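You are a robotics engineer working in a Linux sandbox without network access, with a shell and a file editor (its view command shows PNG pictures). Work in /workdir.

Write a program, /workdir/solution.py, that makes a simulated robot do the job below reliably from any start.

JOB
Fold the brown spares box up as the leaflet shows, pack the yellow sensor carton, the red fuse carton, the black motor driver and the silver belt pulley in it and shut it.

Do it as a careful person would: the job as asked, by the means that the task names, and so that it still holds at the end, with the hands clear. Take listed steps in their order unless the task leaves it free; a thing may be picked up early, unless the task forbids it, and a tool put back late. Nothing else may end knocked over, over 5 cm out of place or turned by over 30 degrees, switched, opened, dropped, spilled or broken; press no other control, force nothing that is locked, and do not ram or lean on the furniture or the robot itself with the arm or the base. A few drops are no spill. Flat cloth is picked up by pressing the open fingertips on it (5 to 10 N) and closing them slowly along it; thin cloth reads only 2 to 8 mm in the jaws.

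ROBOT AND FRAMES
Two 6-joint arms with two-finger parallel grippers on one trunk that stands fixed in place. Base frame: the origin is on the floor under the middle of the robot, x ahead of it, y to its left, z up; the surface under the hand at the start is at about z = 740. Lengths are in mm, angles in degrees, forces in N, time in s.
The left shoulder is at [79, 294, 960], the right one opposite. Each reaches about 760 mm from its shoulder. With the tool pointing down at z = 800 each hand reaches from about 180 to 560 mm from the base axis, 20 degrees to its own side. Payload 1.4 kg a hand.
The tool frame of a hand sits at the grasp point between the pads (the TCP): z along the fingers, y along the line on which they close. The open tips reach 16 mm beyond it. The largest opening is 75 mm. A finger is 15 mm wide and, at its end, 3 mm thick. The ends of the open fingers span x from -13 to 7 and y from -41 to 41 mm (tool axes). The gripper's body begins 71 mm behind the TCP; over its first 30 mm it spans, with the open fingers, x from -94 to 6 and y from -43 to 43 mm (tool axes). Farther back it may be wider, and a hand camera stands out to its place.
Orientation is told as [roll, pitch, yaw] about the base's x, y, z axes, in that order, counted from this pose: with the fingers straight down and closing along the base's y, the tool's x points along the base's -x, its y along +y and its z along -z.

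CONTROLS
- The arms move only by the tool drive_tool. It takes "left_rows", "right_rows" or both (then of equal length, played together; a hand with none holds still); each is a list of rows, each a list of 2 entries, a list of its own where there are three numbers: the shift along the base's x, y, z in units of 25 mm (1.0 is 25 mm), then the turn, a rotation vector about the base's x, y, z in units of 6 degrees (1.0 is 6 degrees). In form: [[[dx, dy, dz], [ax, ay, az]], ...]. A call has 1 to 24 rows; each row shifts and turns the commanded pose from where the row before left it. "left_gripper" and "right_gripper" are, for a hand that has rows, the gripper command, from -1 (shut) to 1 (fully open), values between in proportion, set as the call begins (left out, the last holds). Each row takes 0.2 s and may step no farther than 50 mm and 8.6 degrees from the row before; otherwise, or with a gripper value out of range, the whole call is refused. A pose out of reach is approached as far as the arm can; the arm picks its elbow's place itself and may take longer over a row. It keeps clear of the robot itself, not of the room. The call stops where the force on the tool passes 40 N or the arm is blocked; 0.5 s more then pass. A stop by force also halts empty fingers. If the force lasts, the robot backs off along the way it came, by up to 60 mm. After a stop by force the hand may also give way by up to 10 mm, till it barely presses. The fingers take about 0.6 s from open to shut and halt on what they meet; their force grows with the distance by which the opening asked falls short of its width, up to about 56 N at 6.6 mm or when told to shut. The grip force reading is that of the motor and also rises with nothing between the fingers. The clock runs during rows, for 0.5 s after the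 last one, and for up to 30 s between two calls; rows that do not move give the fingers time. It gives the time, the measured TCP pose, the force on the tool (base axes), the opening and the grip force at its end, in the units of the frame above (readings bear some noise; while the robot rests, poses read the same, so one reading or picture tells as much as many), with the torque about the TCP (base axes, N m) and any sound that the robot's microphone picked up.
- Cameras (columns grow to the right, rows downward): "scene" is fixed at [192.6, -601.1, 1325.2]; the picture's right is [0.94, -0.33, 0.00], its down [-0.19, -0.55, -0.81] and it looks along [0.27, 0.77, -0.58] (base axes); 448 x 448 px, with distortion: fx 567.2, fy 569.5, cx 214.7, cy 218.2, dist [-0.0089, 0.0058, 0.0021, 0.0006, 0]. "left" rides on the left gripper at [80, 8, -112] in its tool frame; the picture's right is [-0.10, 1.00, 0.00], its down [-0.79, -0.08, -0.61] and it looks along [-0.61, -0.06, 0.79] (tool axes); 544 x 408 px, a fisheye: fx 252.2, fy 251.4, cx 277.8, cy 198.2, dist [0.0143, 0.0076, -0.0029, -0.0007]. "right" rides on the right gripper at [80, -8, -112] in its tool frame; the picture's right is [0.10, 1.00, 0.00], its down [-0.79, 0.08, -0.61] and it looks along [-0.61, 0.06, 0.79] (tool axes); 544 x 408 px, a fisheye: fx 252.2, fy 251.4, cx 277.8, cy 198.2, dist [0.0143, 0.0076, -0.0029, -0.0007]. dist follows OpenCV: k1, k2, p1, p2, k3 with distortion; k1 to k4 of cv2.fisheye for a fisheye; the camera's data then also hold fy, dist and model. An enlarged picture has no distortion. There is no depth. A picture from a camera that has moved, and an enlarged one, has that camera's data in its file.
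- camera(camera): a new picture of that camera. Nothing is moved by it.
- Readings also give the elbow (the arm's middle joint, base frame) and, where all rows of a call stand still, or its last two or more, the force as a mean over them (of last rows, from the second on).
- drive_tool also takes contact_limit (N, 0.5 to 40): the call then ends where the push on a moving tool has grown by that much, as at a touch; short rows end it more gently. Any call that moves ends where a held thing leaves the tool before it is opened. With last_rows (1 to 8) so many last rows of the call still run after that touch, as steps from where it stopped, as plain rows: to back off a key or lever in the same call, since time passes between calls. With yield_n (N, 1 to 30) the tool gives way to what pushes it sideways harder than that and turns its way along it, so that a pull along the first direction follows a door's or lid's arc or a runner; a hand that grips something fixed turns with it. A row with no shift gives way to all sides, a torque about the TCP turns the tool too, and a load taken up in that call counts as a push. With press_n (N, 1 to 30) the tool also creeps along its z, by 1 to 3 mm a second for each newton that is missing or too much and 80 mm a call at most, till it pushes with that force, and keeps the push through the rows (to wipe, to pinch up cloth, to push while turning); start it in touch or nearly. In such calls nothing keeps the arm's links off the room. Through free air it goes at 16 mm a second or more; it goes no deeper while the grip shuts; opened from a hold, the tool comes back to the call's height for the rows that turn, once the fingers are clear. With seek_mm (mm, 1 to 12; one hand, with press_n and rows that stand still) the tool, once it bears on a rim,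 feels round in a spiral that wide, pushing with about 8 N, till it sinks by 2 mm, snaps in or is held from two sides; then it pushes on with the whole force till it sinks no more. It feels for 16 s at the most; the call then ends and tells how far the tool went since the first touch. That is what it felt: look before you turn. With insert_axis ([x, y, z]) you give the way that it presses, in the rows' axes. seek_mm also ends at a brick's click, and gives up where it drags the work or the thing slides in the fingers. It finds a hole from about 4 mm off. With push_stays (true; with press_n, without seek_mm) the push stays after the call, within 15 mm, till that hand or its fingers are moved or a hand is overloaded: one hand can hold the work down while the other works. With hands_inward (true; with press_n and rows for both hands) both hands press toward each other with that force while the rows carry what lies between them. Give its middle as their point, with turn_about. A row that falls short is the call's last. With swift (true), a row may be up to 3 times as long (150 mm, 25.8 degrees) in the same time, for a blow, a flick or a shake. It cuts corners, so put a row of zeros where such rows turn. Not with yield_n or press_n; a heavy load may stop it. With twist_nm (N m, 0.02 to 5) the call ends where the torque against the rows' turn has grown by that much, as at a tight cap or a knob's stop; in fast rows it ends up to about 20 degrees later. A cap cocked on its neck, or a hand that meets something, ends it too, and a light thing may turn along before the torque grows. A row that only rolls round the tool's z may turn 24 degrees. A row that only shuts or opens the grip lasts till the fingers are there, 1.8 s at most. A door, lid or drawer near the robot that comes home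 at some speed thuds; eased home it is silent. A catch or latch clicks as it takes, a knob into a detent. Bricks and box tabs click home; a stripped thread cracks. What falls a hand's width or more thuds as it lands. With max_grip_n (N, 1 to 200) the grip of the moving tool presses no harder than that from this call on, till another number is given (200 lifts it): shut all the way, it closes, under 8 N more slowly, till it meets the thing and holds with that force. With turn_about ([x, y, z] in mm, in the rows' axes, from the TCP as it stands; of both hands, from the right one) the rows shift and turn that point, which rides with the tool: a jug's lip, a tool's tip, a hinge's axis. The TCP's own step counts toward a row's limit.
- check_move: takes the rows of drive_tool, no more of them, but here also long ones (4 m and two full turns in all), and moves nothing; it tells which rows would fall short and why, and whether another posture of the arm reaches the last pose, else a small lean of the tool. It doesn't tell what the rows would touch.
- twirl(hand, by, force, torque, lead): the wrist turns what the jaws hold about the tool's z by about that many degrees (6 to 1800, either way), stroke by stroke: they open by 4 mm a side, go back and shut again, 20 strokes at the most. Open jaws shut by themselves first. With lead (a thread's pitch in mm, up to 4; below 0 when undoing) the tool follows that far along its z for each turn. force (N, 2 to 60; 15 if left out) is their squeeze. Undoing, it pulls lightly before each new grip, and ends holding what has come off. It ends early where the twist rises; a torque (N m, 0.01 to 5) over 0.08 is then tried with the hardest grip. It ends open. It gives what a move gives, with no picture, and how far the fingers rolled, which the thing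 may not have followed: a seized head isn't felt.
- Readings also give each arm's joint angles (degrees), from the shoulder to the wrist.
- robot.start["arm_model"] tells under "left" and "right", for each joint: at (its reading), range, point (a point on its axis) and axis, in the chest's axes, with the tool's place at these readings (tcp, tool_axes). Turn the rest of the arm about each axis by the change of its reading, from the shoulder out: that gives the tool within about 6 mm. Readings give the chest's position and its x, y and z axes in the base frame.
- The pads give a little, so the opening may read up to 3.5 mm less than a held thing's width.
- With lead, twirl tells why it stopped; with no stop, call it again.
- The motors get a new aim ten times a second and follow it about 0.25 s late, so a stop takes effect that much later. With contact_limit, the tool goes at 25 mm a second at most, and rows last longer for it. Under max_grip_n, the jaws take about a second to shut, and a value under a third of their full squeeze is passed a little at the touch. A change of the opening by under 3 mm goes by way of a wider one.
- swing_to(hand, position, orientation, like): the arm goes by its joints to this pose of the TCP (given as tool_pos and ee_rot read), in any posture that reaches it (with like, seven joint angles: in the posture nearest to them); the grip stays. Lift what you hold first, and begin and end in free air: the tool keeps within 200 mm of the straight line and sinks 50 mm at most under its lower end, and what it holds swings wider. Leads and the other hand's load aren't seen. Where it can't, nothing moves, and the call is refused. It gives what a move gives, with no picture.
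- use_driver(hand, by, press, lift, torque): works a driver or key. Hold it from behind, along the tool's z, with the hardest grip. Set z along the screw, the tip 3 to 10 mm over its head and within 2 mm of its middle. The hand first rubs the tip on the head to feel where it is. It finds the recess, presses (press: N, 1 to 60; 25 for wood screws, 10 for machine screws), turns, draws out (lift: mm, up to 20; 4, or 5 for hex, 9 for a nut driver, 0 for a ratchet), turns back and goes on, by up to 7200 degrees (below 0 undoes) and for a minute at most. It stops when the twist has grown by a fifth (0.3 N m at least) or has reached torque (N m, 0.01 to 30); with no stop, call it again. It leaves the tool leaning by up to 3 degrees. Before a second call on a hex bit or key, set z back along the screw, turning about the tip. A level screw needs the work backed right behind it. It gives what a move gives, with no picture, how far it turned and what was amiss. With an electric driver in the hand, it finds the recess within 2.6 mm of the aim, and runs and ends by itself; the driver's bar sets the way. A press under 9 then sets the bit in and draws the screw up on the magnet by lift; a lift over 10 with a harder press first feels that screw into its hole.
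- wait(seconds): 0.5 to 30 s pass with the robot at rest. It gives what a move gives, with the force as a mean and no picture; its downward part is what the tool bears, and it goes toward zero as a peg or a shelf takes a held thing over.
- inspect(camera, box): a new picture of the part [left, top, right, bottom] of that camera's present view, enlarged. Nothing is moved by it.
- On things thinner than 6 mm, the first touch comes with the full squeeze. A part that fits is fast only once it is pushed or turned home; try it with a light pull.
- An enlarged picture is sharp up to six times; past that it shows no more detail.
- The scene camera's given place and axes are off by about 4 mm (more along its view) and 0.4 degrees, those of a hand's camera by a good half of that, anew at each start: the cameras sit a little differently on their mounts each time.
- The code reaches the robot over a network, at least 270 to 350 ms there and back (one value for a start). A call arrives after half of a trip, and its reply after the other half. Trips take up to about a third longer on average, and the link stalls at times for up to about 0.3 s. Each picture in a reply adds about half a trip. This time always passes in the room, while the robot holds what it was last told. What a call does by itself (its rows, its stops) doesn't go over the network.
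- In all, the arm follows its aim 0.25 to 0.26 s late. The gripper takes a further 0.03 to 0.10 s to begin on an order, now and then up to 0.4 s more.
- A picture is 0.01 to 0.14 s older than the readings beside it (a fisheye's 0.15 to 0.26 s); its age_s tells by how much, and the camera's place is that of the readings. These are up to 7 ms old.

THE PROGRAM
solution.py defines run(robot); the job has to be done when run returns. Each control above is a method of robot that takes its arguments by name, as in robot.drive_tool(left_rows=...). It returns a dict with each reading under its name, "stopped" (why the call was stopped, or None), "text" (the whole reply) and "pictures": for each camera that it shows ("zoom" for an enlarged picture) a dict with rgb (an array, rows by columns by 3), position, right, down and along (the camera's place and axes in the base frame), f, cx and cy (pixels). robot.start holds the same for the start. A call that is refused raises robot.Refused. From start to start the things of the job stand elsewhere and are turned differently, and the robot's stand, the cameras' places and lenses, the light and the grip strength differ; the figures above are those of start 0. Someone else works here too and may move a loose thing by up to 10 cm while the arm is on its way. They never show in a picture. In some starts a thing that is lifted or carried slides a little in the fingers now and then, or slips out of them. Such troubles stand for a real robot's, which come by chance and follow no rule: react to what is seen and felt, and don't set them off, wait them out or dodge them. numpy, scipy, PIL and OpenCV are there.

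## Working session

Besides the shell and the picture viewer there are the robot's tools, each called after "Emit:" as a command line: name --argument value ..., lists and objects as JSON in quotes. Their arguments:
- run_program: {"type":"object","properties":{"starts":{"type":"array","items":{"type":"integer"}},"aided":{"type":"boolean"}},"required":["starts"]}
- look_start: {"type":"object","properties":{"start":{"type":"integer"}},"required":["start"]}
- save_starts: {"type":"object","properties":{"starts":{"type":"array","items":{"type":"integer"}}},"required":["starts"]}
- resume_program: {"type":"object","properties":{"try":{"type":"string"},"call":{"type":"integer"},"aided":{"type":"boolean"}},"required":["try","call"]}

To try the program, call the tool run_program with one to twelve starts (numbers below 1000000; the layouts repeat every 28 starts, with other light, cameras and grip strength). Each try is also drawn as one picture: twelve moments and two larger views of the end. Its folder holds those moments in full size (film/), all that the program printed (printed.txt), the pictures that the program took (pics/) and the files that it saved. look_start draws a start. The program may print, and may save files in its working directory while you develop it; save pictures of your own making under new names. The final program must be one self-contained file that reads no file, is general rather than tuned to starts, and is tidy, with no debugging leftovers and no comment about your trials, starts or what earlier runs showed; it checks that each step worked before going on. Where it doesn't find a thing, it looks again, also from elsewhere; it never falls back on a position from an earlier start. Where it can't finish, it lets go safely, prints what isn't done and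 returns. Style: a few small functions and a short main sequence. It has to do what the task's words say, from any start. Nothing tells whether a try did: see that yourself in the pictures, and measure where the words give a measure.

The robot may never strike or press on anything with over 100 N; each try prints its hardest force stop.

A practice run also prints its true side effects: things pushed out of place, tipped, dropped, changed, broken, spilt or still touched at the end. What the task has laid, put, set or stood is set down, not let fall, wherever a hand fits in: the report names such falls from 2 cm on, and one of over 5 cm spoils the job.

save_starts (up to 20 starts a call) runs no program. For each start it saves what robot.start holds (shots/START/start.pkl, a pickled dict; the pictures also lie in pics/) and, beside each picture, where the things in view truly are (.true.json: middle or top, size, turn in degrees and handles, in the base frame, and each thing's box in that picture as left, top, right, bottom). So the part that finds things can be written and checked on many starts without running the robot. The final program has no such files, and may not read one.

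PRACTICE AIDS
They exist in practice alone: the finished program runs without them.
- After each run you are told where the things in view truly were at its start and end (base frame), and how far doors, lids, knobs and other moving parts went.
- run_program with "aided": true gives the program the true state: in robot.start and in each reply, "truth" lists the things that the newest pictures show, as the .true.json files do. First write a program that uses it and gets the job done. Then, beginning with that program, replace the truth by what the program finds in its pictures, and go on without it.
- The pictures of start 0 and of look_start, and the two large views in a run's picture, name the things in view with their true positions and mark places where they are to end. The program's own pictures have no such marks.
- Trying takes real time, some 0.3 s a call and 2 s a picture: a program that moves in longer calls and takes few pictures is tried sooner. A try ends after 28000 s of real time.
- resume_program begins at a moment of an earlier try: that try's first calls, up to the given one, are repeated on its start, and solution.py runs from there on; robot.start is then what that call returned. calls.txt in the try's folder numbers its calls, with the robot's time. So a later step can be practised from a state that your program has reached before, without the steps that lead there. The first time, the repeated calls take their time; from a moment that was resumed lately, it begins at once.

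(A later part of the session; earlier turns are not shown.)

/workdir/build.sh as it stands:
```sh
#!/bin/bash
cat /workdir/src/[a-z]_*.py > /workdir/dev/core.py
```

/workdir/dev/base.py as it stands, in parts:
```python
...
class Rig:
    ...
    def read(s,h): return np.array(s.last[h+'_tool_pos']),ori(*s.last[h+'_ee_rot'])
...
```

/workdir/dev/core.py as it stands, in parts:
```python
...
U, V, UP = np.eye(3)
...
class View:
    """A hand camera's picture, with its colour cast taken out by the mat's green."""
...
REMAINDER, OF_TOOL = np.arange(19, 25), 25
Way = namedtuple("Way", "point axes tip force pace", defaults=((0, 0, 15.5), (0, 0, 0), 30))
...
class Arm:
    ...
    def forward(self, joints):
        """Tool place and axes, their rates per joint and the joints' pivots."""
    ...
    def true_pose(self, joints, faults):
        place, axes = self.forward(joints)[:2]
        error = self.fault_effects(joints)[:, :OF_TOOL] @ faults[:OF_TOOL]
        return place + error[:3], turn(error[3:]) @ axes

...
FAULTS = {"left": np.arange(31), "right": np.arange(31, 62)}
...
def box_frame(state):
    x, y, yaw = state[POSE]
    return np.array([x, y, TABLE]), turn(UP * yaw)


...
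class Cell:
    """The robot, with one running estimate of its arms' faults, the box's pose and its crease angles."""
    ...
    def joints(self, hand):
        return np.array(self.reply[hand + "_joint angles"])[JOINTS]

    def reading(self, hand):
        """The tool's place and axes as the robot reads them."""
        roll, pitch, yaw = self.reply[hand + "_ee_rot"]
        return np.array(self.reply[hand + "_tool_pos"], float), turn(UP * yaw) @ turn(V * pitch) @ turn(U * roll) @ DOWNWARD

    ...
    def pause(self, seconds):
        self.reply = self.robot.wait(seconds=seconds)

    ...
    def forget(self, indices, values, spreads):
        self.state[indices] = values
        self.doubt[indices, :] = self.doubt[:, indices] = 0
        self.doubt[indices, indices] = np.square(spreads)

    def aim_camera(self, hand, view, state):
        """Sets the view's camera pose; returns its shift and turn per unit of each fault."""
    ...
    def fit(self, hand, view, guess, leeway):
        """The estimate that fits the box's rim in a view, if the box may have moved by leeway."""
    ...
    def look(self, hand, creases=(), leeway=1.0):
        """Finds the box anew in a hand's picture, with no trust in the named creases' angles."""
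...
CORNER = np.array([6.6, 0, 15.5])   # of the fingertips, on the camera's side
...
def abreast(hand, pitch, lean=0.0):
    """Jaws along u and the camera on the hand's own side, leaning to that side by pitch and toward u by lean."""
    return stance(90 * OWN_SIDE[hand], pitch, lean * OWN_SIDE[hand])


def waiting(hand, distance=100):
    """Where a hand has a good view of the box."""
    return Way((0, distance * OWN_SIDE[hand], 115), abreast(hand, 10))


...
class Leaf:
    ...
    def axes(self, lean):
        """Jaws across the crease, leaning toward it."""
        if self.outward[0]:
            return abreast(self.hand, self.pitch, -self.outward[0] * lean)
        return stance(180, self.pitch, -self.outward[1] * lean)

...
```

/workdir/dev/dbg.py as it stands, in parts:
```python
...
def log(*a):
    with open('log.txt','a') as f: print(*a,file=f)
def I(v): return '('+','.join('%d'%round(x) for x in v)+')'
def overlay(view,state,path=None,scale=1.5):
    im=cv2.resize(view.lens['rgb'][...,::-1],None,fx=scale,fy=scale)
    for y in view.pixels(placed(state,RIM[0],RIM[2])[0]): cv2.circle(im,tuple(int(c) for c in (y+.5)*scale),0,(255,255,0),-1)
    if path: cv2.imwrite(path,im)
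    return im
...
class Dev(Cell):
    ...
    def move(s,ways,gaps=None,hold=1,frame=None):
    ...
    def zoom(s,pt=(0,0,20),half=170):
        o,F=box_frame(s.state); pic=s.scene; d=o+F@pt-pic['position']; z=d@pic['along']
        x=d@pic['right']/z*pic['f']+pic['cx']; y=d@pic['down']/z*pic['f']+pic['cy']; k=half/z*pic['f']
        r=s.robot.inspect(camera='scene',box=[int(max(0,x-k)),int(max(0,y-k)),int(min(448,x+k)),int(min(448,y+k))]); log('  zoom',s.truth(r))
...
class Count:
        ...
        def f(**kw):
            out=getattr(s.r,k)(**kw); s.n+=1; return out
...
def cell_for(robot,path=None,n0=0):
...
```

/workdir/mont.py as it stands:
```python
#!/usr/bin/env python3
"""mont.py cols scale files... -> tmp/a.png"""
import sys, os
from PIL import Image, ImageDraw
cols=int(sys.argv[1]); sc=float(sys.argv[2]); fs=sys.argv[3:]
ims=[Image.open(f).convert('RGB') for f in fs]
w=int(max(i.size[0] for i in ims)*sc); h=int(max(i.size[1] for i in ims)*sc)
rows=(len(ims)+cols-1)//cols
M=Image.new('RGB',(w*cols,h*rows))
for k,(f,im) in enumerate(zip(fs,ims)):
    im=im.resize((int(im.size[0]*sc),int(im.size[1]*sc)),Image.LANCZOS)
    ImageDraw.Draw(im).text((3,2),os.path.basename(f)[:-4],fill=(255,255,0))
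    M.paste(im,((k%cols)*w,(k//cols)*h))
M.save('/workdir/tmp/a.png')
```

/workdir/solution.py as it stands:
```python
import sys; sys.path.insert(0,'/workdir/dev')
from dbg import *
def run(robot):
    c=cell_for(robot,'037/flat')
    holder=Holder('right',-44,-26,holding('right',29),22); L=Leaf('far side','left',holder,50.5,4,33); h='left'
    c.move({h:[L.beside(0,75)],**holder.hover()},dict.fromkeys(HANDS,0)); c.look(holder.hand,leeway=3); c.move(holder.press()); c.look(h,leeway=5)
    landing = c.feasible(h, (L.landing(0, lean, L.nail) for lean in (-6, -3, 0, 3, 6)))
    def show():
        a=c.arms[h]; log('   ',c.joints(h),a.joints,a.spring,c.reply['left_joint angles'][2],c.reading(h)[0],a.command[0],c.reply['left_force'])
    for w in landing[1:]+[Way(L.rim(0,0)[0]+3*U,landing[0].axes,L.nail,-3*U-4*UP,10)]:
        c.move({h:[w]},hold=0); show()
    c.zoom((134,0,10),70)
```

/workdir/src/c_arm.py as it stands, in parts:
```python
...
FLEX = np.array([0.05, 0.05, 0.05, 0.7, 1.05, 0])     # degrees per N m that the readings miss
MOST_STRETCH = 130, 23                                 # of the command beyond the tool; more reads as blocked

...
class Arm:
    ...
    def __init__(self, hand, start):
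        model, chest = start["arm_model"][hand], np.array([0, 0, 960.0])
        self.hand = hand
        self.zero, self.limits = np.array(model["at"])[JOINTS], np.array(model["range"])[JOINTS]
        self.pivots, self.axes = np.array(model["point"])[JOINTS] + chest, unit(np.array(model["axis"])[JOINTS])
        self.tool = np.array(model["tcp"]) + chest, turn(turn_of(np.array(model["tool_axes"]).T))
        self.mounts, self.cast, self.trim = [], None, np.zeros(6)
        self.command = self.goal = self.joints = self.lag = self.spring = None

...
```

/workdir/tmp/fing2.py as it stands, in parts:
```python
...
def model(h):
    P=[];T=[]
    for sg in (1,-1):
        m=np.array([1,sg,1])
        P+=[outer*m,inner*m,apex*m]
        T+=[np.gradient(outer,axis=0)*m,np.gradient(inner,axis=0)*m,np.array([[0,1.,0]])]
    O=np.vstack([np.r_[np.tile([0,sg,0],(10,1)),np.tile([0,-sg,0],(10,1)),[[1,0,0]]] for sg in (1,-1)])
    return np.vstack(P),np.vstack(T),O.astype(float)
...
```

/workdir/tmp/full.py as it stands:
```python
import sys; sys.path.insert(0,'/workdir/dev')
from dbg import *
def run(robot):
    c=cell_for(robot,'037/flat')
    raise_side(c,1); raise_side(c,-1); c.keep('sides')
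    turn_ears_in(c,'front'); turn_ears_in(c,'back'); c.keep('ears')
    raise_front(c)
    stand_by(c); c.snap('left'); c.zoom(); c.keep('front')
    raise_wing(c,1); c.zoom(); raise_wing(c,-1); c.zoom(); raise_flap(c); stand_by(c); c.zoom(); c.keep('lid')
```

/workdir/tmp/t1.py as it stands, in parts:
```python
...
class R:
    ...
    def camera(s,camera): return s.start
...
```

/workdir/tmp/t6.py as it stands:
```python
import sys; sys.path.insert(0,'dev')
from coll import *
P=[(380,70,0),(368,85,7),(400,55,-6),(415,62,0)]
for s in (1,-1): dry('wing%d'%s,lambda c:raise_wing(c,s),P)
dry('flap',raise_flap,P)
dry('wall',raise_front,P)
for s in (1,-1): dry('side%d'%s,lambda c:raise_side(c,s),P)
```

View /workdir/tmp/a.png

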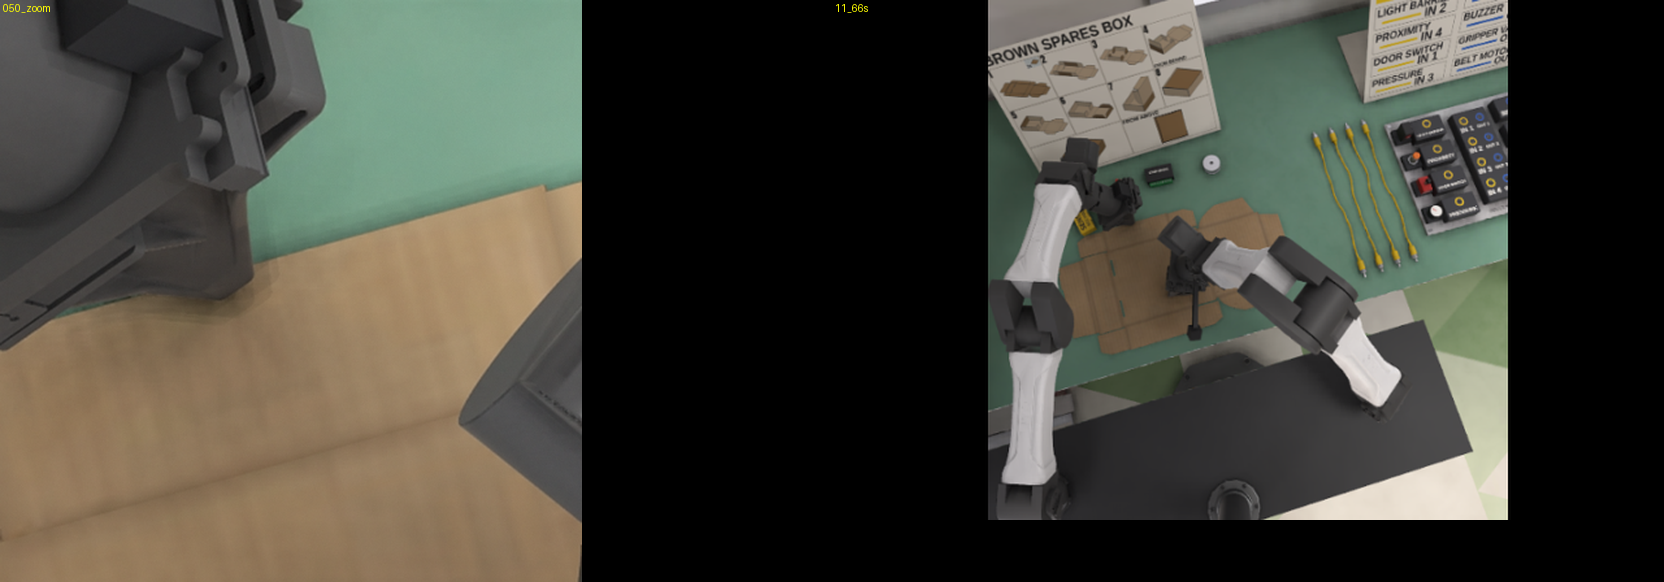

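```bash
cd /workdir; cat >> dev/dbg.py <<'E'
def true_tip(c,h,tip):
    """tip place from the hand's picture, the box taken as known"""
    keep=c.state.copy(),c.doubt.copy()
    view=View(c.robot.camera(camera=h)['pictures'][h],c.arms[h].cast)
    c.doubt=np.eye(len(c.state))*1e-4; c.forget(FAULTS[h][REMAINDER],0,[15,15,15,5,5,5])
    best=None
    for dz in (0,10,20):
        for dx in (-10,0,10):
            g=c.state.copy(); g[FAULTS[h][REMAINDER]]=[dx,0,dz,0,0,0]; f=c.fit(h,view,g,0)
            if best is None or f.agreeing>best.agreeing: best=f
    c.aim_camera(h,view,best.state); c.n+=1; overlay(view,best.state,'pics/fit%03d.jpg'%c.n)
    p,R=c.arms[h].true_pose(c.joints(h),best.state[FAULTS[h]]); o,F=box_frame(c.state)
    out='cam%d %s rem%s'%(best.agreeing,I((p+R@tip-o)@F),best.state[FAULTS[h][REMAINDER]].round(1))
    c.state,c.doubt=keep
    return out
E
python - <<'E'
s=open('/workdir/solution.py').read()
s=s.replace("a=c.arms[h]; log('   ',c.joints(h),a.joints,a.spring,c.reply['left_joint angles'][2],c.reading(h)[0],a.command[0],c.reply['left_force'])","a=c.arms[h]; log(c.joints(h)-a.joints,c.reply['left_force'],c.reply['left_wrist_torque'],true_tip(c,h,L.nail))")
s=s.replace("    c.zoom((134,0,10),70)","    log(c.reply['text'])")
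open('/workdir/solution.py','w').write(s)
E
```

```text
(no output)
```

Emit:
resume_program --try "037_start10" --call 26 --aided true

```text
start 10: the program ran to its end; ended at 70 s after 14 calls; force stops 0; side effects: spares box is still touched; spares box left side is still touched; picture: runs/061_start10/film.png
truly, at the start (base frame, mm): brown spares box middle [367.0, 24.0, 741.0], turned 157.0 degrees; yellow sensor carton middle [565.0, 170.0, 750.0], turned 21.0 degrees; brown spares box inside top [367.0, 22.0, 743.0], turned 157.0 degrees; red fuse carton middle [617.0, 71.0, 750.0], turned 158.0 degrees; black motor driver middle [631.0, -19.0, 749.0], turned -92.0 degrees; silver belt pulley middle [624.0, -140.0, 750.0], turned -59.0 degrees; yellow plug middle [303.0, -431.0, 746.0], turned -90.0 degrees; yellow plug middle [303.0, -471.0, 746.0], turned -90.0 degrees; yellow plug middle [303.0, -391.0, 746.0], turned -90.0 degrees; yellow plug middle [303.0, -511.0, 746.0], turned -90.0 degrees; brown spares box right front ear middle [307.0, 161.0, 741.0], turned to -0.0 degrees (shut 90.0, open 0.0); brown spares box right side middle [267.0, 67.0, 741.0], turned to -0.0 degrees (shut 90.0, open 0.0); yellow lead middle [460.0, -432.0, 743.0]; yellow lead middle [460.0, -472.0, 743.0]; brown spares box front wall middle [408.0, 118.0, 741.0], turned to -0.0 degrees (shut 90.0, open 0.0); brown spares box wall top middle [419.0, 144.0, 741.0], turned to -0.0 degrees (shut 90.0, open 0.0)
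truly, at the end (base frame, mm): brown spares box middle [408.0, 62.0, 741.0], turned -180.0 degrees; yellow sensor carton middle [582.0, 172.0, 750.0], turned 14.0 degrees; brown spares box inside top [408.0, 60.0, 743.0], turned -180.0 degrees; red fuse carton middle [617.0, 71.0, 750.0], turned 158.0 degrees; black motor driver middle [631.0, -19.0, 749.0], turned -92.0 degrees; silver belt pulley middle [624.0, -140.0, 750.0], turned -59.0 degrees; brown spares box left side middle [518.0, 62.0, 741.0], turned to -0.0 degrees (shut 90.0, open 0.0); brown spares box right side middle [298.0, 62.0, 741.0], turned to 0.1 degrees (shut 90.0, open 0.0); brown spares box back wall middle [408.0, -40.0, 741.0], turned to 0.1 degrees (shut 90.0, open 0.0); brown spares box right back ear middle [299.0, -40.0, 742.0], turned to 0.1 degrees (shut 90.0, open 0.0); brown spares box left front ear middle [517.0, 165.0, 742.0], turned to 0.4 degrees (shut 90.0, open 0.0); brown spares box left back ear middle [518.0, -39.0, 742.0], turned to 0.2 degrees (shut 90.0, open 0.0); brown spares box front wall middle [408.0, 164.0, 742.0], turned to 0.1 degrees (shut 90.0, open 0.0); brown spares box right front ear middle [298.0, 164.0, 742.0], turned to 0.0 degrees (shut 90.0, open 0.0); brown spares box lid middle [409.0, -137.0, 742.0], turned to -0.1 degrees (shut 90.0, open 0.0); brown spares box right lid wing middle [310.0, -141.0, 742.0], turned to 0.0 degrees (shut 90.0, open 0.0)
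truly, parts that move: brown spares box right front ear turns from 90 (shut) to 0 (open) degrees: -0 at the start, -0 to -0 on the way, 0 at the end; brown spares box right side turns from 90 (shut) to 0 (open) degrees: -0 at the start, -0 to 0.1 on the way, 0.1 at the end; brown spares box front wall turns from 90 (shut) to 0 (open) degrees: -0 at the start, -0 to 0.1 on the way, 0.1 at the end; brown spares box wall top turns from 90 (shut) to 0 (open) degrees: -0 at the start, -0 to -0 on the way, -0 at the end; brown spares box inner wall turns from 90 (shut) to 0 (open) degrees: 0 at the start, 0 to 0 on the way, 0 at the end; brown spares box lid turns from 90 (shut) to 0 (open) degrees: -0 at the start, -0.1 to -0 on the way, -0.1 at the end; brown spares box back wall turns from 90 (shut) to 0 (open) degrees: 0 at the start, 0 to 0.1 on the way, 0.1 at the end; brown spares box right lid wing turns from 90 (shut) to 0 (open) degrees: 0 at the start, 0 to 0 on the way, 0 at the end
```

```bash
cd /workdir; ./lg | cut -c1-2600
```

```text
/workdir/runs/061_start10
t54 l(152,0,75)e(0,1,3) r(-44,-26,75)e(-2,-1,-4)| L1 r 222 (401,62,1)|t58 r(-44,-26,3)e(-7,-1,-1) b0.9| L2 l 162 (401,58,1)|t60 l(152,0,32)e(7,1,0)|[-0.2 -0.8 1.5 -2.1 0.5 -0.1] [-5.6, 1.8, -0.9] [0.01, -0.08, 0.01] cam126 (129,13,17) rem[-27.9 10.9 -15.5 1.4 4.4 -0.1]|t62 l(152,0,14)e(-10,6,-11)|[-0.3 1.4 -0.3 1.8 -0.2 0.1] [3.2, -1.1, 0.8] [0.07, 0.06, 0.01] cam114 (129,16,1) rem[-12.9 10. -2.2 -0.4 0.8 0.1]|t65 l(152,0,0)e(-13,6,0)|[-0.4 -0. 0.1 3.2 -0.7 0.1] [-5.6, 2.4, 4.0] [0.03, 0.0, -0.02] cam115 (129,19,0) rem[-10.3 12.5 -0.1 -0.4 0.8 0.2]|t67 l(152,0,0)e(-12,5,0) b0.9|[-0.4 1.1 -1.8 3.8 -0.8 0.1] [3.9, 0.4, 8.4] [0.08, 0.08, -0.03] cam104 (128,20,-10) rem[-12.5 14.6 -8.9 -1.4 2.8 0.7]|t69 l(138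,0,0)e(-26,12,-19) b0.2|[-0.4 2. 0.7 4.3 -0.5 0.2] [8.3, -0.2, 0.2] [-0.02, 0.04, -0.04] cam106 (128,23,-10) rem[16.9 12.2 9.3 -2.4 -1.3 1. ]|t: 69.0|left_tool_pos: [525.3, 69.0, 742.1]|left_ee_rot: [-10.9, -31.6, -83.4]|left_force: [8.3, -0.2, 0.2]|left_wrist_torque: [-0.02, 0.04, -0.04]|left_finger_gap: 0.0|left_finger_force: 39.2|left_joint angles: [20.1, 72.9, 0.0, 44.6, 58.3, 57.1, -65.1]|left_elbow: [317.5, 207.5, 1038.4]|right_tool_pos: [355.5, 21.8, 754.9]|right_ee_rot: [27.8, 2.0, -22.2]|right_force: [-1.5, -2.1, 23.7]|right_wrist_torque: [0.1, -0.08, -0.01]|right_finger_gap: 0.0|right_finger_force: 41.2|right_joint angles: [36.6, 41.1, 0.0, 111.7, 3.7, 74.4, 62.6]|right_elbow: [214.8, -184.0, 1156.3]|left joints allow a turn about the tool's z of: [50.0, -30.0]|chest position: [-0.3, -0.1, 960.0]|chest axes: [[1.0, 0.0, 0.0003], [0.0, 1.0, 0.0], [-0.0003, 0.0, 1.0]]|
```

```bash
cd /workdir; cat >> dev/dbg.py <<'E'
def play(c,h):
    """true less read joint angles from the hand's picture, beyond the model, and the gravity loads"""
    keep=c.state.copy(),c.doubt.copy(); arm=c.arms[h]
    view=View(c.robot.camera(camera=h)['pictures'][h],arm.cast)
    c.doubt=np.eye(len(c.state))*1e-4; c.forget(FAULTS[h][REMAINDER],0,[1.5,1.5,1.5,.1,.1,.1]); k=FAULTS[h][:6]; c.forget(k,c.state[k],[.3,.4,.4,6,6,3])
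    best=None
    for a in (0,3,-3,6):
        for b in (0,3,-3):
            g=c.state.copy(); g[k[3]]+=a; g[k[4]]+=b; f=c.fit(h,view,g,0)
            if best is None or f.agreeing>best.agreeing: best=f
    q=c.joints(h); place,axes,rates,piv=arm.forward(q); m=place-axes@[44,0,100]
    loads=np.array([np.cross(m-piv[j],-0.0118*UP)@rates[3:,j] for j in (3,4,5)])
    out=best.agreeing,(best.state-keep[0])[k],loads,q-arm.joints
    c.state,c.doubt=keep
    return out
E
cat > solution.py <<'E'
import sys; sys.path.insert(0,'/workdir/dev')
from dbg import *
def run(robot):
    c=cell_for(robot,'037/flat'); h='left'
    c.move({'right':[waiting('right',230)],h:[waiting(h)]}); c.look(h)
    def step(w):
        Cell.move(c,{h:[w]},hold=2); q=c.joints(h); c.pause(0.7); n,d,l,e=play(c,h); log(n,'d',d[1:],'L',np.round(l*10),'e',e[3:5],'o%.1f'%np.abs(c.joints(h)-q).max())
    for lean in (-20,-10,0,5,10,15,20,25,30,20,10,0):
        step(Way((20,40,70),abreast(h,15,lean)))
    log('pitch')
    for pitch in (35,20,10,0,-10,-20,-30,-10,10):
        step(Way((0,40,70),abreast(h,pitch,-10)))
    log(c.state[FAULTS[h]])
E
```

```text
(no output)
```

Emit:
resume_program --try "037_start10" --call 26 --aided true

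```text
start 10: the program crashed; ended at 86 s after 26 calls; force stops 0; side effects: none; picture: runs/062_start10/film.png
truly, at the start (base frame, mm): brown spares box middle [367.0, 24.0, 741.0], turned 157.0 degrees; yellow sensor carton middle [565.0, 170.0, 750.0], turned 21.0 degrees; brown spares box inside top [367.0, 22.0, 743.0], turned 157.0 degrees; red fuse carton middle [617.0, 71.0, 750.0], turned 158.0 degrees; black motor driver middle [631.0, -19.0, 749.0], turned -92.0 degrees; silver belt pulley middle [624.0, -140.0, 750.0], turned -59.0 degrees; yellow plug middle [303.0, -431.0, 746.0], turned -90.0 degrees; yellow plug middle [303.0, -471.0, 746.0], turned -90.0 degrees; yellow plug middle [303.0, -391.0, 746.0], turned -90.0 degrees; yellow plug middle [303.0, -511.0, 746.0], turned -90.0 degrees; brown spares box right front ear middle [307.0, 161.0, 741.0], turned to -0.0 degrees (shut 90.0, open 0.0); brown spares box right side middle [267.0, 67.0, 741.0], turned to -0.0 degrees (shut 90.0, open 0.0); yellow lead middle [460.0, -432.0, 743.0]; yellow lead middle [460.0, -472.0, 743.0]; brown spares box front wall middle [408.0, 118.0, 741.0], turned to -0.0 degrees (shut 90.0, open 0.0); brown spares box wall top middle [419.0, 144.0, 741.0], turned to -0.0 degrees (shut 90.0, open 0.0)
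truly, at the end (base frame, mm): brown spares box middle [408.0, 62.0, 742.0], turned -180.0 degrees; yellow sensor carton middle [582.0, 172.0, 750.0], turned 14.0 degrees; brown spares box inside top [408.0, 60.0, 743.0], turned -180.0 degrees; red fuse carton middle [617.0, 71.0, 750.0], turned 158.0 degrees; black motor driver middle [631.0, -19.0, 749.0], turned -92.0 degrees; silver belt pulley middle [624.0, -140.0, 750.0], turned -59.0 degrees; brown spares box front wall middle [407.0, 164.0, 742.0], turned to -0.0 degrees (shut 90.0, open 0.0); brown spares box wall top middle [407.0, 193.0, 742.0], turned to -0.0 degrees (shut 90.0, open 0.0); brown spares box left side middle [517.0, 62.0, 742.0], turned to 0.0 degrees (shut 90.0, open 0.0); brown spares box left front ear middle [517.0, 165.0, 742.0], turned to 0.4 degrees (shut 90.0, open 0.0); brown spares box lid middle [409.0, -137.0, 742.0], turned to -0.0 degrees (shut 90.0, open 0.0); brown spares box lid flap middle [409.0, -230.0, 741.0], turned to 0.0 degrees (shut 90.0, open 0.0); brown spares box inner wall middle [407.0, 222.0, 742.0], turned to 0.0 degrees (shut 90.0, open 0.0); brown spares box right lid wing middle [310.0, -141.0, 742.0], turned to 0.0 degrees (shut 90.0, open 0.0); brown spares box left lid wing middle [508.0, -140.0, 742.0], turned to 0.1 degrees (shut 90.0, open 0.0); brown spares box right side middle [298.0, 62.0, 742.0], turned to 0.0 degrees (shut 90.0, open 0.0)
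truly, parts that move: brown spares box right front ear turns from 90 (shut) to 0 (open) degrees: -0 at the start, -0 to -0 on the way, 0 at the end; brown spares box right side turns from 90 (shut) to 0 (open) degrees: -0 at the start, -0 to -0 on the way, 0 at the end; brown spares box front wall turns from 90 (shut) to 0 (open) degrees: -0 at the start, -0 to -0 on the way, -0 at the end; brown spares box wall top turns from 90 (shut) to 0 (open) degrees: -0 at the start, -0 to -0 on the way, -0 at the end; brown spares box inner wall turns from 90 (shut) to 0 (open) degrees: 0 at the start, 0 to 0 on the way, 0 at the end; brown spares box lid turns from 90 (shut) to 0 (open) degrees: -0 at the start, -0 to -0 on the way, -0 at the end; brown spares box back wall turns from 90 (shut) to 0 (open) degrees: 0 at the start, 0 to 0 on the way, 0 at the end; brown spares box right lid wing turns from 90 (shut) to 0 (open) degrees: 0 at the start, 0 to 0 on the way, 0 at the end
Traceback (most recent call last):
  File "solution.py", line 9, in run
    step(Way((20,40,70),abreast(h,15,lean)))
    ~~~~^^^^^^^^^^^^^^^^^^^^^^^^^^^^^^^^^^^^
  File "solution.py", line 7, in step
    Cell.move(c,{h:[w]},hold=2); q=c.joints(h); c.pause(0.7); n,d,l,e=play(c,h); log(n,'d',d[1:],'L',np.round(l*10),'e',e[3:5],'o%.1f'%np.abs(c.joints(h)-q).max())
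    ~~~~~~~~~^^^^^^^^^^^^^^^^^^
  File "/workdir/dev/core.py", line 489, in move
    paths = {hand: arm.commands(ways.get(hand, []), *frame, self.state[FAULTS[hand]]) for hand, arm in arms.items()}
                   ~~~~~~~~~~~~^^^^^^^^^^^^^^^^^^^^^^^^^^^^^^^^^^^^^^^^^^^^^^^^^^^^^^
  File "/workdir/dev/core.py", line 357, in commands
    poses.append(self.settings(*self.goal[:2], tip, self.goal[2], faults))
                 ~~~~~~~~~~~~~^^^^^^^^^^^^^^^^^^^^^^^^^^^^^^^^^^^^^^^^^^^
  File "/workdir/dev/core.py", line 341, in settings
    raise Trouble(f"the {self.hand} hand cannot reach {place.round()}")
core.Trouble: the left hand cannot reach [430. 106. 823.]
```

```bash
cd /workdir; ./lg | tr '|' '\n'
```

```text
/workdir/runs/062_start10
t51 r(0,-230,115)e(1,-1,-1) l(0,100,115)e(0,0,1)
 L1 l 239 (403,62,0)
213 d [ 0.1 -0.2 0.3 0.2 -0.4] L [ 8. 0. -0.] e [ 0.7 -0. ] o0.1
218 d [ 0. -0.3 0.4 0.4 -0.3] L [ 6. 1. -0.] e [-0.2 0.2] o0.0
196 d [-0.1 -0.2 0.5 0.4 -0.1] L [3. 2. 0.] e [-0. 0.1] o0.1
196 d [-0.1 -0.2 0.5 0.3 -0. ] L [2. 2. 0.] e [-0. 0.3] o0.0
200 d [-0.1 -0.2 0.4 0.3 0. ] L [0. 2. 0.] e [-0.3 0.2] o0.0
196 d [-0.2 -0.2 0.4 0.3 0.1] L [-1. 3. 0.] e [0. 0.1] o0.2
194 d [-0.2 -0.2 0.4 0.3 0.1] L [-2. 3. 0.] e [0.2 0.1] o0.2
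197 d [-0.2 -0.2 0.4 0.2 0.2] L [-4. 3. 0.] e [0.3 0.1] o0.3
```

```bash
cd /workdir; cat > solution.py <<'E'
import sys; sys.path.insert(0,'/workdir/dev')
from dbg import *
def run(robot):
    c=cell_for(robot,'037/flat'); h='left'
    c.move({'right':[waiting('right',230)],h:[waiting(h)]}); c.look(h)
    def step(w):
        Cell.move(c,{h:[w]},hold=1); a=c.arms[h]; out=[c.joints(h)-a.joints]
        for i in range(3): c.pause(0.5); out.append(c.joints(h)-a.joints)
        n,d,l,e=play(c,h); log('q%.0f'%a.joints[2],*[o[1:4] for o in out],n,'d',d[1:5])
    for u,z,lean in ((152,50,-6),(152,50,-3),(152,50,0),(152,40,2),(152,32,3),(152,20,3),(152,32,3),(152,32,-3)):
        step(Way((u,0,z),abreast(h,33,lean),CORNER,pace=10))
E
```

```text
(no output)
```

Emit:
resume_program --try "037_start10" --call 26 --aided true

```text
start 10: the program ran to its end; ended at 106 s after 42 calls; force stops 0; side effects: none; picture: runs/063_start10/film.png
truly, at the start (base frame, mm): brown spares box middle [367.0, 24.0, 741.0], turned 157.0 degrees; yellow sensor carton middle [565.0, 170.0, 750.0], turned 21.0 degrees; brown spares box inside top [367.0, 22.0, 743.0], turned 157.0 degrees; red fuse carton middle [617.0, 71.0, 750.0], turned 158.0 degrees; black motor driver middle [631.0, -19.0, 749.0], turned -92.0 degrees; silver belt pulley middle [624.0, -140.0, 750.0], turned -59.0 degrees; yellow plug middle [303.0, -431.0, 746.0], turned -90.0 degrees; yellow plug middle [303.0, -471.0, 746.0], turned -90.0 degrees; yellow plug middle [303.0, -391.0, 746.0], turned -90.0 degrees; yellow plug middle [303.0, -511.0, 746.0], turned -90.0 degrees; brown spares box right front ear middle [307.0, 161.0, 741.0], turned to -0.0 degrees (shut 90.0, open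 0.0); brown spares box right side middle [267.0, 67.0, 741.0], turned to -0.0 degrees (shut 90.0, open 0.0); yellow lead middle [460.0, -432.0, 743.0]; yellow lead middle [460.0, -472.0, 743.0]; brown spares box front wall middle [408.0, 118.0, 741.0], turned to -0.0 degrees (shut 90.0, open 0.0); brown spares box wall top middle [419.0, 144.0, 741.0], turned to -0.0 degrees (shut 90.0, open 0.0)
truly, at the end (base frame, mm): brown spares box middle [408.0, 62.0, 742.0], turned -180.0 degrees; yellow sensor carton middle [582.0, 172.0, 750.0], turned 14.0 degrees; brown spares box inside top [408.0, 60.0, 743.0], turned -180.0 degrees; red fuse carton middle [617.0, 71.0, 750.0], turned 158.0 degrees; black motor driver middle [631.0, -19.0, 749.0], turned -92.0 degrees; silver belt pulley middle [624.0, -140.0, 750.0], turned -59.0 degrees; brown spares box left side middle [517.0, 62.0, 742.0], turned to 0.0 degrees (shut 90.0, open 0.0); brown spares box left front ear middle [517.0, 165.0, 742.0], turned to 0.4 degrees (shut 90.0, open 0.0); brown spares box left back ear middle [518.0, -39.0, 742.0], turned to 0.1 degrees (shut 90.0, open 0.0); brown spares box lid middle [409.0, -137.0, 742.0], turned to -0.0 degrees (shut 90.0, open 0.0); brown spares box lid flap middle [409.0, -230.0, 741.0], turned to 0.0 degrees (shut 90.0, open 0.0); brown spares box right lid wing middle [310.0, -141.0, 742.0], turned to 0.0 degrees (shut 90.0, open 0.0); brown spares box left lid wing middle [508.0, -140.0, 742.0], turned to 0.1 degrees (shut 90.0, open 0.0); brown spares box front wall middle [407.0, 164.0, 742.0], turned to -0.0 degrees (shut 90.0, open 0.0); brown spares box back wall middle [408.0, -40.0, 742.0], turned to 0.0 degrees (shut 90.0, open 0.0); brown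 spares box wall top middle [407.0, 193.0, 742.0], turned to -0.0 degrees (shut 90.0, open 0.0)
truly, parts that move: brown spares box right front ear turns from 90 (shut) to 0 (open) degrees: -0 at the start, -0 to -0 on the way, 0 at the end; brown spares box right side turns from 90 (shut) to 0 (open) degrees: -0 at the start, -0 to -0 on the way, -0 at the end; brown spares box front wall turns from 90 (shut) to 0 (open) degrees: -0 at the start, -0 to -0 on the way, -0 at the end; brown spares box wall top turns from 90 (shut) to 0 (open) degrees: -0 at the start, -0 to -0 on the way, -0 at the end; brown spares box inner wall turns from 90 (shut) to 0 (open) degrees: 0 at the start, 0 to 0 on the way, 0 at the end; brown spares box lid turns from 90 (shut) to 0 (open) degrees: -0 at the start, -0 to -0 on the way, -0 at the end; brown spares box back wall turns from 90 (shut) to 0 (open) degrees: 0 at the start, 0 to 0 on the way, 0 at the end; brown spares box right lid wing turns from 90 (shut) to 0 (open) degrees: 0 at the start, 0 to 0 on the way, 0 at the end
```

```bash
cd /workdir; ./lg | tr '|' '\n'
```

```text
/workdir/runs/063_start10
t51 r(0,-230,115)e(2,-1,-3) l(0,100,115)e(1,1,1)
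 L1 l 236 (403,62,0)
q64 [-0.9 0.5 0. ] [-0.8 0.3 0. ] [-0.8 0.3 0. ] [-0.8 0.3 0. ] 191 d [-0.2 -0.2 0.7 -0.1]
q57 [-1.1 0.6 -0.5] [-1.1 0.5 0. ] [-1.1 0.5 0. ] [-1. 0.4 0. ] 198 d [-0.2 -0.2 0.7 -0.2]
q49 [-1.3 1. -0.8] [-1.2 0.9 -0.3] [-1.2 0.9 -0.3] [-1.2 0.8 -0.3] 202 d [-0.2 -0.1 0.8 -0.1]
q43 [-0.6 0.1 0.1] [-0.6 0.1 0.1] [-0.5 0.1 0.1] [-0.5 0.1 0.1] 204 d [-0.2 -0.1 0.8 -0.1]
q40 [-1. 1. -0.3] [-0.9 0.7 -0.2] [-0.9 0.7 -0.2] [-0.9 0.7 -0.2] 206 d [-0.2 -0.1 0.9 -0.1]
q42 [-1.1 1.6 -0.8] [-1.1 1.6 -0.9] [-1.1 1.6 -0.9] [-1. 1.7 -0.9] 194 d [-0.3 -0.1 1. -0.1]
q41 [-0.9 0.1 -0.4] [-0.9 0. -0.3] [-0.9 0. -0.3] [-0.9 0. -0.3] 205 d [-0.1 -0. 0.8 -0.2]
q58 [ 1. -1.5 1.4] [ 1. -0.6 0.6] [ 1. -0.6 0.6] [ 1. -0.6 0.6] 186 d [-0.1 -0.1 0.8 -0.1]
```

```bash
cd /workdir; ls runs/061_start10/pics; ./mont.py 3 0.7 runs/061_start10/pics/fit00[2-7].jpg
```

```text
037_right.json
037_right.png
040_right.json
040_right.png
042_left.json
042_left.png
045_left.json
045_left.png
047_left.json
047_left.png
049_left.json
049_left.png
052_left.json
052_left.png
054_left.json
054_left.png
fit001.jpg
fit002.jpg
fit003.jpg
fit004.jpg
fit005.jpg
fit006.jpg
fit007.jpg
```

View /workdir/tmp/a.png

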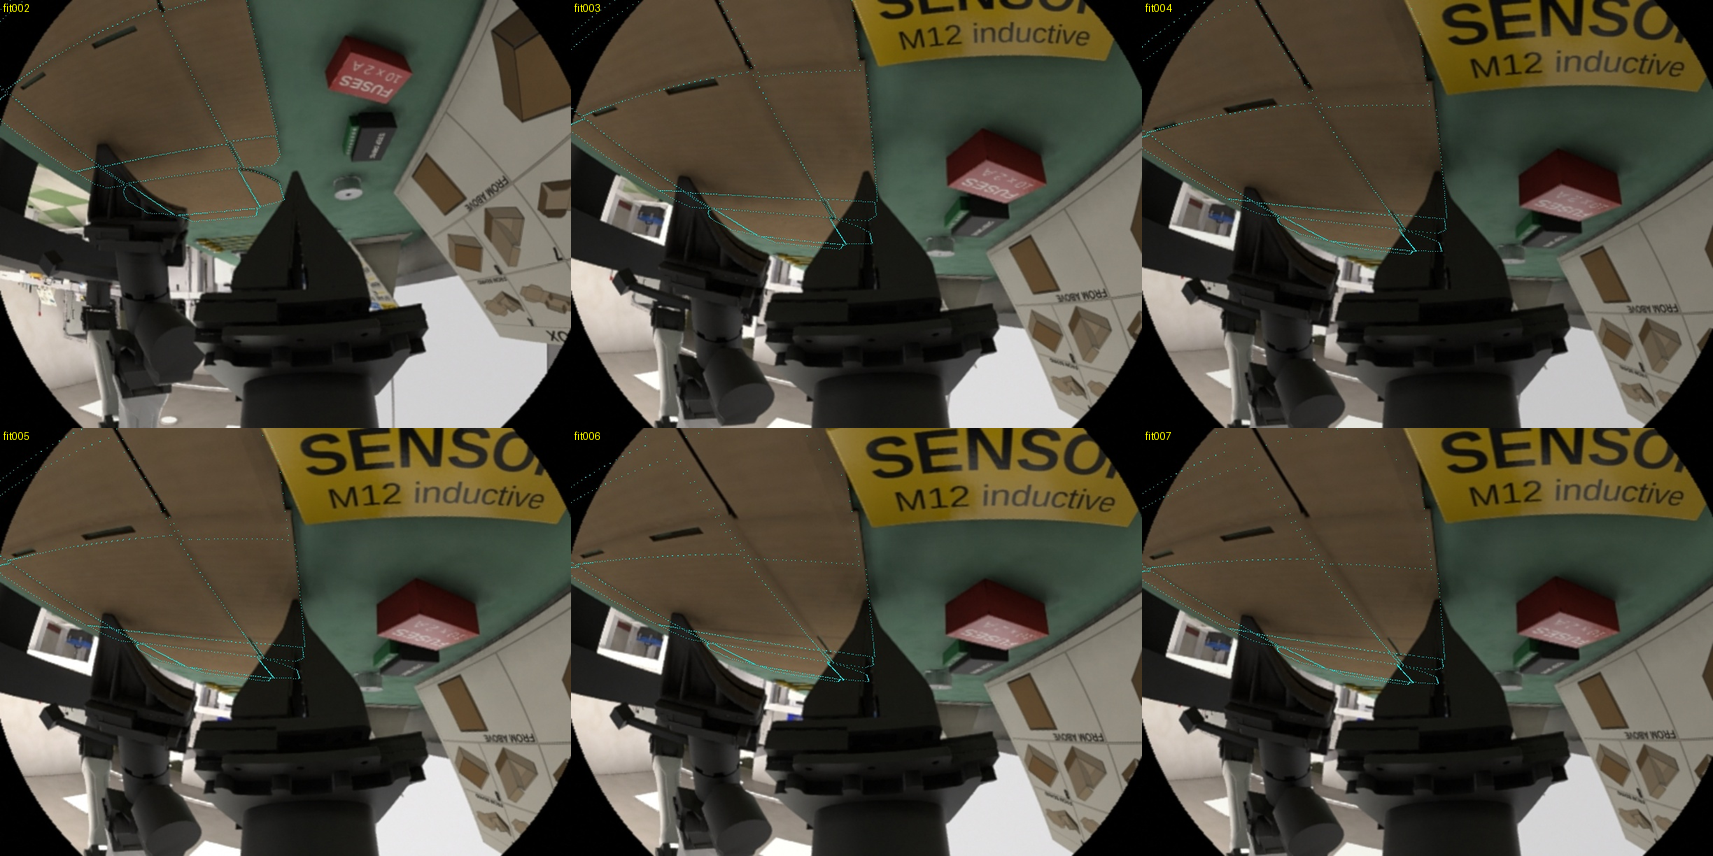

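```bash
cd /workdir; python - <<'E'
s=open('src/c_arm.py').read()
s=s.replace("""        self.pivots, self.axes = np.array(model["point"])""","""        self.limits[2, 0] = LEAST_ELBOW
        self.pivots, self.axes = np.array(model["point"])""")
s=s.replace("""MOST_STRETCH =""","""LEAST_ELBOW = 33                                       # a straighter arm is not where it reads
MOST_STRETCH =""",1)
open('src/c_arm.py','w').write(s)
E
./build.sh; python tmp/t6.py; cp tmp/full.py solution.py
```

```text
wing1                   31@7(21,7)  31@5 15 |  27@7(21,7)  35@5 13 |  33@7(21,7)  39@8 21 |  31@7(21,7)  66@5 10
wing-1                  31@8(13,6)  17@7  8 |  31@8(13,6)  32@7 14 |  34@8(13,7)  20@2 10 |  31@8(13,6)  52@7 15
flap                    70@7(5,5)  61@7 40 |  70@7(21,9)  65@7 40 |  70@7(5,5)  67@5 39 |  70@7(5,5)  93@5 39
wall                    32@12(21,19)  77@8 40 |  32@12(21,19)  50@7 37 |  35@12(21,19)  89@8 37 |  37@12(21,19) 111@5 38
side1                   36@7(7,19)  28@8 13 |  41@7(7,19)  25@8 26 | REACH@0 left | REACH@0 left
side-1                  34@8(13,6)   5@7 39 |  34@8(13,6)  -5@7 39 |  34@8(13,6)  26@7 38 |  34@8(13,6)  39@7 38
```

Emit:
resume_program --try "037_start10" --call 26 --aided true

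```text
start 10: the program crashed; ended at 227 s after 73 calls; force stops 1, the hardest at 40 N; side effects: spares box right side is still touched; picture: runs/064_start10/film.png
truly, at the start (base frame, mm): brown spares box middle [367.0, 24.0, 741.0], turned 157.0 degrees; yellow sensor carton middle [565.0, 170.0, 750.0], turned 21.0 degrees; brown spares box inside top [367.0, 22.0, 743.0], turned 157.0 degrees; red fuse carton middle [617.0, 71.0, 750.0], turned 158.0 degrees; black motor driver middle [631.0, -19.0, 749.0], turned -92.0 degrees; silver belt pulley middle [624.0, -140.0, 750.0], turned -59.0 degrees; yellow plug middle [303.0, -431.0, 746.0], turned -90.0 degrees; yellow plug middle [303.0, -471.0, 746.0], turned -90.0 degrees; yellow plug middle [303.0, -391.0, 746.0], turned -90.0 degrees; yellow plug middle [303.0, -511.0, 746.0], turned -90.0 degrees; brown spares box right front ear middle [307.0, 161.0, 741.0], turned to -0.0 degrees (shut 90.0, open 0.0); brown spares box right side middle [267.0, 67.0, 741.0], turned to -0.0 degrees (shut 90.0, open 0.0); yellow lead middle [460.0, -432.0, 743.0]; yellow lead middle [460.0, -472.0, 743.0]; brown spares box front wall middle [408.0, 118.0, 741.0], turned to -0.0 degrees (shut 90.0, open 0.0); brown spares box wall top middle [419.0, 144.0, 741.0], turned to -0.0 degrees (shut 90.0, open 0.0)
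truly, at the end (base frame, mm): brown spares box middle [411.0, 65.0, 742.0], turned -178.0 degrees; yellow sensor carton middle [582.0, 172.0, 750.0], turned 14.0 degrees; brown spares box inside top [411.0, 63.0, 743.0], turned -178.0 degrees; red fuse carton middle [617.0, 71.0, 750.0], turned 158.0 degrees; black motor driver middle [631.0, -19.0, 749.0], turned -92.0 degrees; silver belt pulley middle [624.0, -140.0, 750.0], turned -59.0 degrees; brown spares box right side middle [301.0, 60.0, 742.0], turned to -0.0 degrees (shut 90.0, open 0.0); brown spares box left side middle [495.0, 68.0, 767.0], turned to 89.6 degrees (shut 90.0, open 0.0); brown spares box front wall middle [407.0, 167.0, 742.0], turned to 0.5 degrees (shut 90.0, open 0.0); brown spares box left front ear middle [509.0, 164.0, 767.0], turned to -38.7 degrees (shut 90.0, open 0.0); brown spares box wall top middle [406.0, 196.0, 742.0], turned to -0.1 degrees (shut 90.0, open 0.0); brown spares box right back ear middle [305.0, -41.0, 742.0], turned to 0.7 degrees (shut 90.0, open 0.0); brown spares box right front ear middle [297.0, 163.0, 742.0], turned to 0.3 degrees (shut 90.0, open 0.0); brown spares box inner wall middle [405.0, 224.0, 742.0], turned to -0.0 degrees (shut 90.0, open 0.0); brown spares box back wall middle [415.0, -38.0, 742.0], turned to 0.0 degrees (shut 90.0, open 0.0); brown spares box left back ear middle [516.0, -27.0, 767.0], turned to -38.6 degrees (shut 90.0, open 0.0)
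truly, parts that move: brown spares box right front ear turns from 90 (shut) to 0 (open) degrees: -0 at the start, -0 to 0.3 on the way, 0.3 at the end; brown spares box right side turns from 90 (shut) to 0 (open) degrees: -0 at the start, -0 to 0.3 on the way, -0 at the end; brown spares box front wall turns from 90 (shut) to 0 (open) degrees: -0 at the start, -0 to 0.5 on the way, 0.5 at the end; brown spares box wall top turns from 90 (shut) to 0 (open) degrees: -0 at the start, -0.1 to -0 on the way, -0.1 at the end; brown spares box inner wall turns from 90 (shut) to 0 (open) degrees: 0 at the start, 0 to 0 on the way, -0 at the end; brown spares box lid turns from 90 (shut) to 0 (open) degrees: -0 at the start, -0.1 to -0 on the way, -0.1 at the end; brown spares box back wall turns from 90 (shut) to 0 (open) degrees: 0 at the start, 0 to 0.1 on the way, 0 at the end; brown spares box right lid wing turns from 90 (shut) to 0 (open) degrees: 0 at the start, 0 to 0 on the way, 0 at the end
Traceback (most recent call last):
  File "solution.py", line 5, in run
    raise_side(c,1); raise_side(c,-1); c.keep('sides')
                     ~~~~~~~~~~^^^^^^
  File "/workdir/dev/core.py", line 851, in raise_side
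    Leaf(side + " side", hand, holder, 50.5, 4.0, 33).fold_up(cell, 0, 20 * own, True, 76)
    ~~~~~~~~~~~~~~~~~~~~~~~~~~~~~~~~~~~~~~~~~~~~~~~~~~~~~~~~~^^^^^^^^^^^^^^^^^^^^^^^^^^^^^
  File "/workdir/dev/core.py", line 832, in fold_up
    self.pry(cell, pry_at, push)
    ~~~~~~~~^^^^^^^^^^^^^^^^^^^^
  File "/workdir/dev/core.py", line 773, in pry
    cell.move({self.hand: ways, **self.holder.brace(-0.65 * push * inward)})
    ~~~~~~~~~^^^^^^^^^^^^^^^^^^^^^^^^^^^^^^^^^^^^^^^^^^^^^^^^^^^^^^^^^^^^^^^
  File "/workdir/dev/dbg.py", line 32, in move
    try: Cell.move(s,ways,gaps,hold,frame)
         ~~~~~~~~~^^^^^^^^^^^^^^^^^^^^^^^^
  File "/workdir/dev/core.py", line 494, in move
    paths, hold = self.drive(paths, gaps, hold), 0
                  ~~~~~~~~~~^^^^^^^^^^^^^^^^^^^
  File "/workdir/dev/dbg.py", line 39, in drive
    r=Cell.drive(s,*a)
  File "/workdir/dev/core.py", line 512, in drive
    raise Trouble(stopped or "a move fell short")
core.Trouble: stopped in row 5 (left hand): the force on the tool passed its limit at 40 N (the readings are from after the stop); the commanded pose is now the measured one
```

```bash
cd /workdir; ./lg
```

```text
/workdir/runs/064_start10
t54 l(152,0,75)e(0,1,3) r(-44,-26,75)e(-2,-1,-4)| L1 r 222 (401,62,1)|t58 r(-44,-26,3)e(-7,-1,-1) b0.9| L2 l 162 (401,58,1)|t62 l(138,0,0)e(-32,14,-18) b0.1|t64 l(134,0,-18)e(-6,5,18) b0.9 r(-44,-26,3)e(-7,1,0) b0.9|t67 l(128,0,9)e(-78,-8,-6) b0.1|t69 l(152,0,75)e(-1,-3,-3) r(-44,-26,3)e(-8,0,-1) b0.9| L3 l 142 (403,57,1) FS=4|t72|t80 l(64,20,31)e(-33,12,-21) g40 b-0.1 r(-44,-26,3)e(-9,2,0) b0.9 FS=3|t82 l(48,20,6)e(-28,16,-6) g40 b0.8 r(-44,-26,3)e(-9,1,-1) b0.9|t89 l(64,20,31)e(6,1,1) g40|t91 l(152,20,75)e(4,0,7) g40 r(-44,-26,3)e(-9,1,-1) b0.9| L4 l 138 (403,59,1) FFE=-32 FBE=-13|t95 l(138,0,0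)e(-18,11,-7) b0.5 FS=-0|t97 l(134,0,-7)e(-62,-5,10) b0.3 r(-44,-26,3)e(-10,0,0) b0.9 FS=2|t100 l(152,0,75)e(-4,-2,-5) r(-44,-26,3)e(-9,0,-1) b0.9| L5 l 145 (404,55,1) FS=9 FBE=-9|t102|t110 l(64,20,31)e(3,4,0) g40 b0.9 r(-44,-26,3)e(-12,3,-1) b0.9 FS=112|t111 l(61,20,31)e(1,5,-3) g40 b0.8 FS=123|t114 l(47,20,6)e(34,9,-9) g40 b0.8 r(-44,-26,3)e(-12,2,-2) b0.9 FS=88|t120 l(64,20,31)e(15,6,-2) g40 (406,62,741,2,0) FS=86|t122 l(152,20,75)e(7,-1,9) g40 r(-44,-26,3)e(-12,2,-1) b0.9 FS=68| L6 l 191 (401,57,2) FS=75 FFE=-39 FBE=-1|t124|t128 l(64,20,31)e(4,8,-9) g40 b0.7 r(-44,-26,3)e(-9,2,0) b0.9 FS=123|t129 l(60,20,31)e(8,8,-10) g40 b0.8 FS=126|t131 l(55,20,31)e(11,7,-10) g40 b0.8|t132 l(52,20,31)e(9,4,-9) g40 b0.8 FS=134|t134 l(44,20,6)e(11,2,10) g40 b1.1 r(-44,-26,3)e(-8,2,-1) b0.9 FS=145 FFE=-22 FBE=-22|t141 l(64,20,31)e(10,-3,9) g40 FS=100 FFE=-39 FBE=-39|t143 l(152,20,75)e(-2,1,6) g40 r(-44,-26,3)e(-8,2,0) b0.9 FS=92| L7 l 189 (400,59,2) FS=93 FBE=-37|t146 r(-44,-26,75)e(1,2,1)|t151 r(-152,0,75)e(-2,-2,-3) l(33,26,75)e(-3,3,-6)| L8 l 224 (398,61,2)|t154 l(33,26,3)e(-8,-1,-3) b0.9| L9 r 113 (399,63,2)|t158 r(-138,0,0)e(-16,-5,-2) b1.4|t160 r(-134,0,-2)e(0,-7,-1) b0.9 l(33,26,3)e(-6,-4,-3) b0.9|t163 r(-128,0,25)e(67,16,37) b0.0|t166 r(-152,0,75)e(1,0,-2) l(33,26,3)e(-7,-1,-3) b0.9| L10 r 115 (399,64,2) NS=2|t168|t176 r(-64,-20,31)e(4,-14,-9) g40 b0.1 l(33,26,3)e(-6,-2,-3) b0.9|t179 r(-48,-20,6)e(-16,-23,-5) g40 b0.8 l(33,26,3)e(-8,-2,-4) b0.9|t186 r(-64,-20,31)e(-2,-2,-3) g40|t188 r(-152,-20,75)e(1,0,-1) g40 l(33,26,3)e(-8,-2,-3) b0.9| L11 r 106 (399,64,2) NFE=-42 NBE=-34|t192 r(-138,0,0)e(-15,-5,-3) b1.3|t194 r(-134,0,-3)e(1,-7,-1) b0.9 l(33,26,3)e(-5,-3,-4) b0.9 (409,64,741,2,0)|t197 r(-128,0,24)e(74,17,40) b0.0|t199 r(-152,0,75)e(2,1,0) l(33,26,3)e(-7,-2,-2) b0.9| L12 r 104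 (401,64,2) NFE=-48|t201|t210 r(-64,-20,31)e(3,-14,-12) g40 b-0.0 l(33,26,3)e(-8,-2,-3) b0.9 FS=90|t212 r(-48,-20,6)e(-17,-21,-5) g40 b0.8 l(33,26,3)e(-8,-2,-3) b0.9|t219 r(-64,-20,31)e(-4,-1,-4) g40|t221 r(-152,-20,75)e(-1,0,-2) g40 l(33,26,3)e(-9,-1,-3) b0.9| L13 r 107 (402,63,2) NS=1 NFE=-36|t225 r(-138,0,0)e(-17,-5,-3) b1.4|TROUBLE stopped in row 5 (left hand): the force on the tool passed its limit at 40 N (the readings are from after the stop); the commanded pose is now the measured one []|
```

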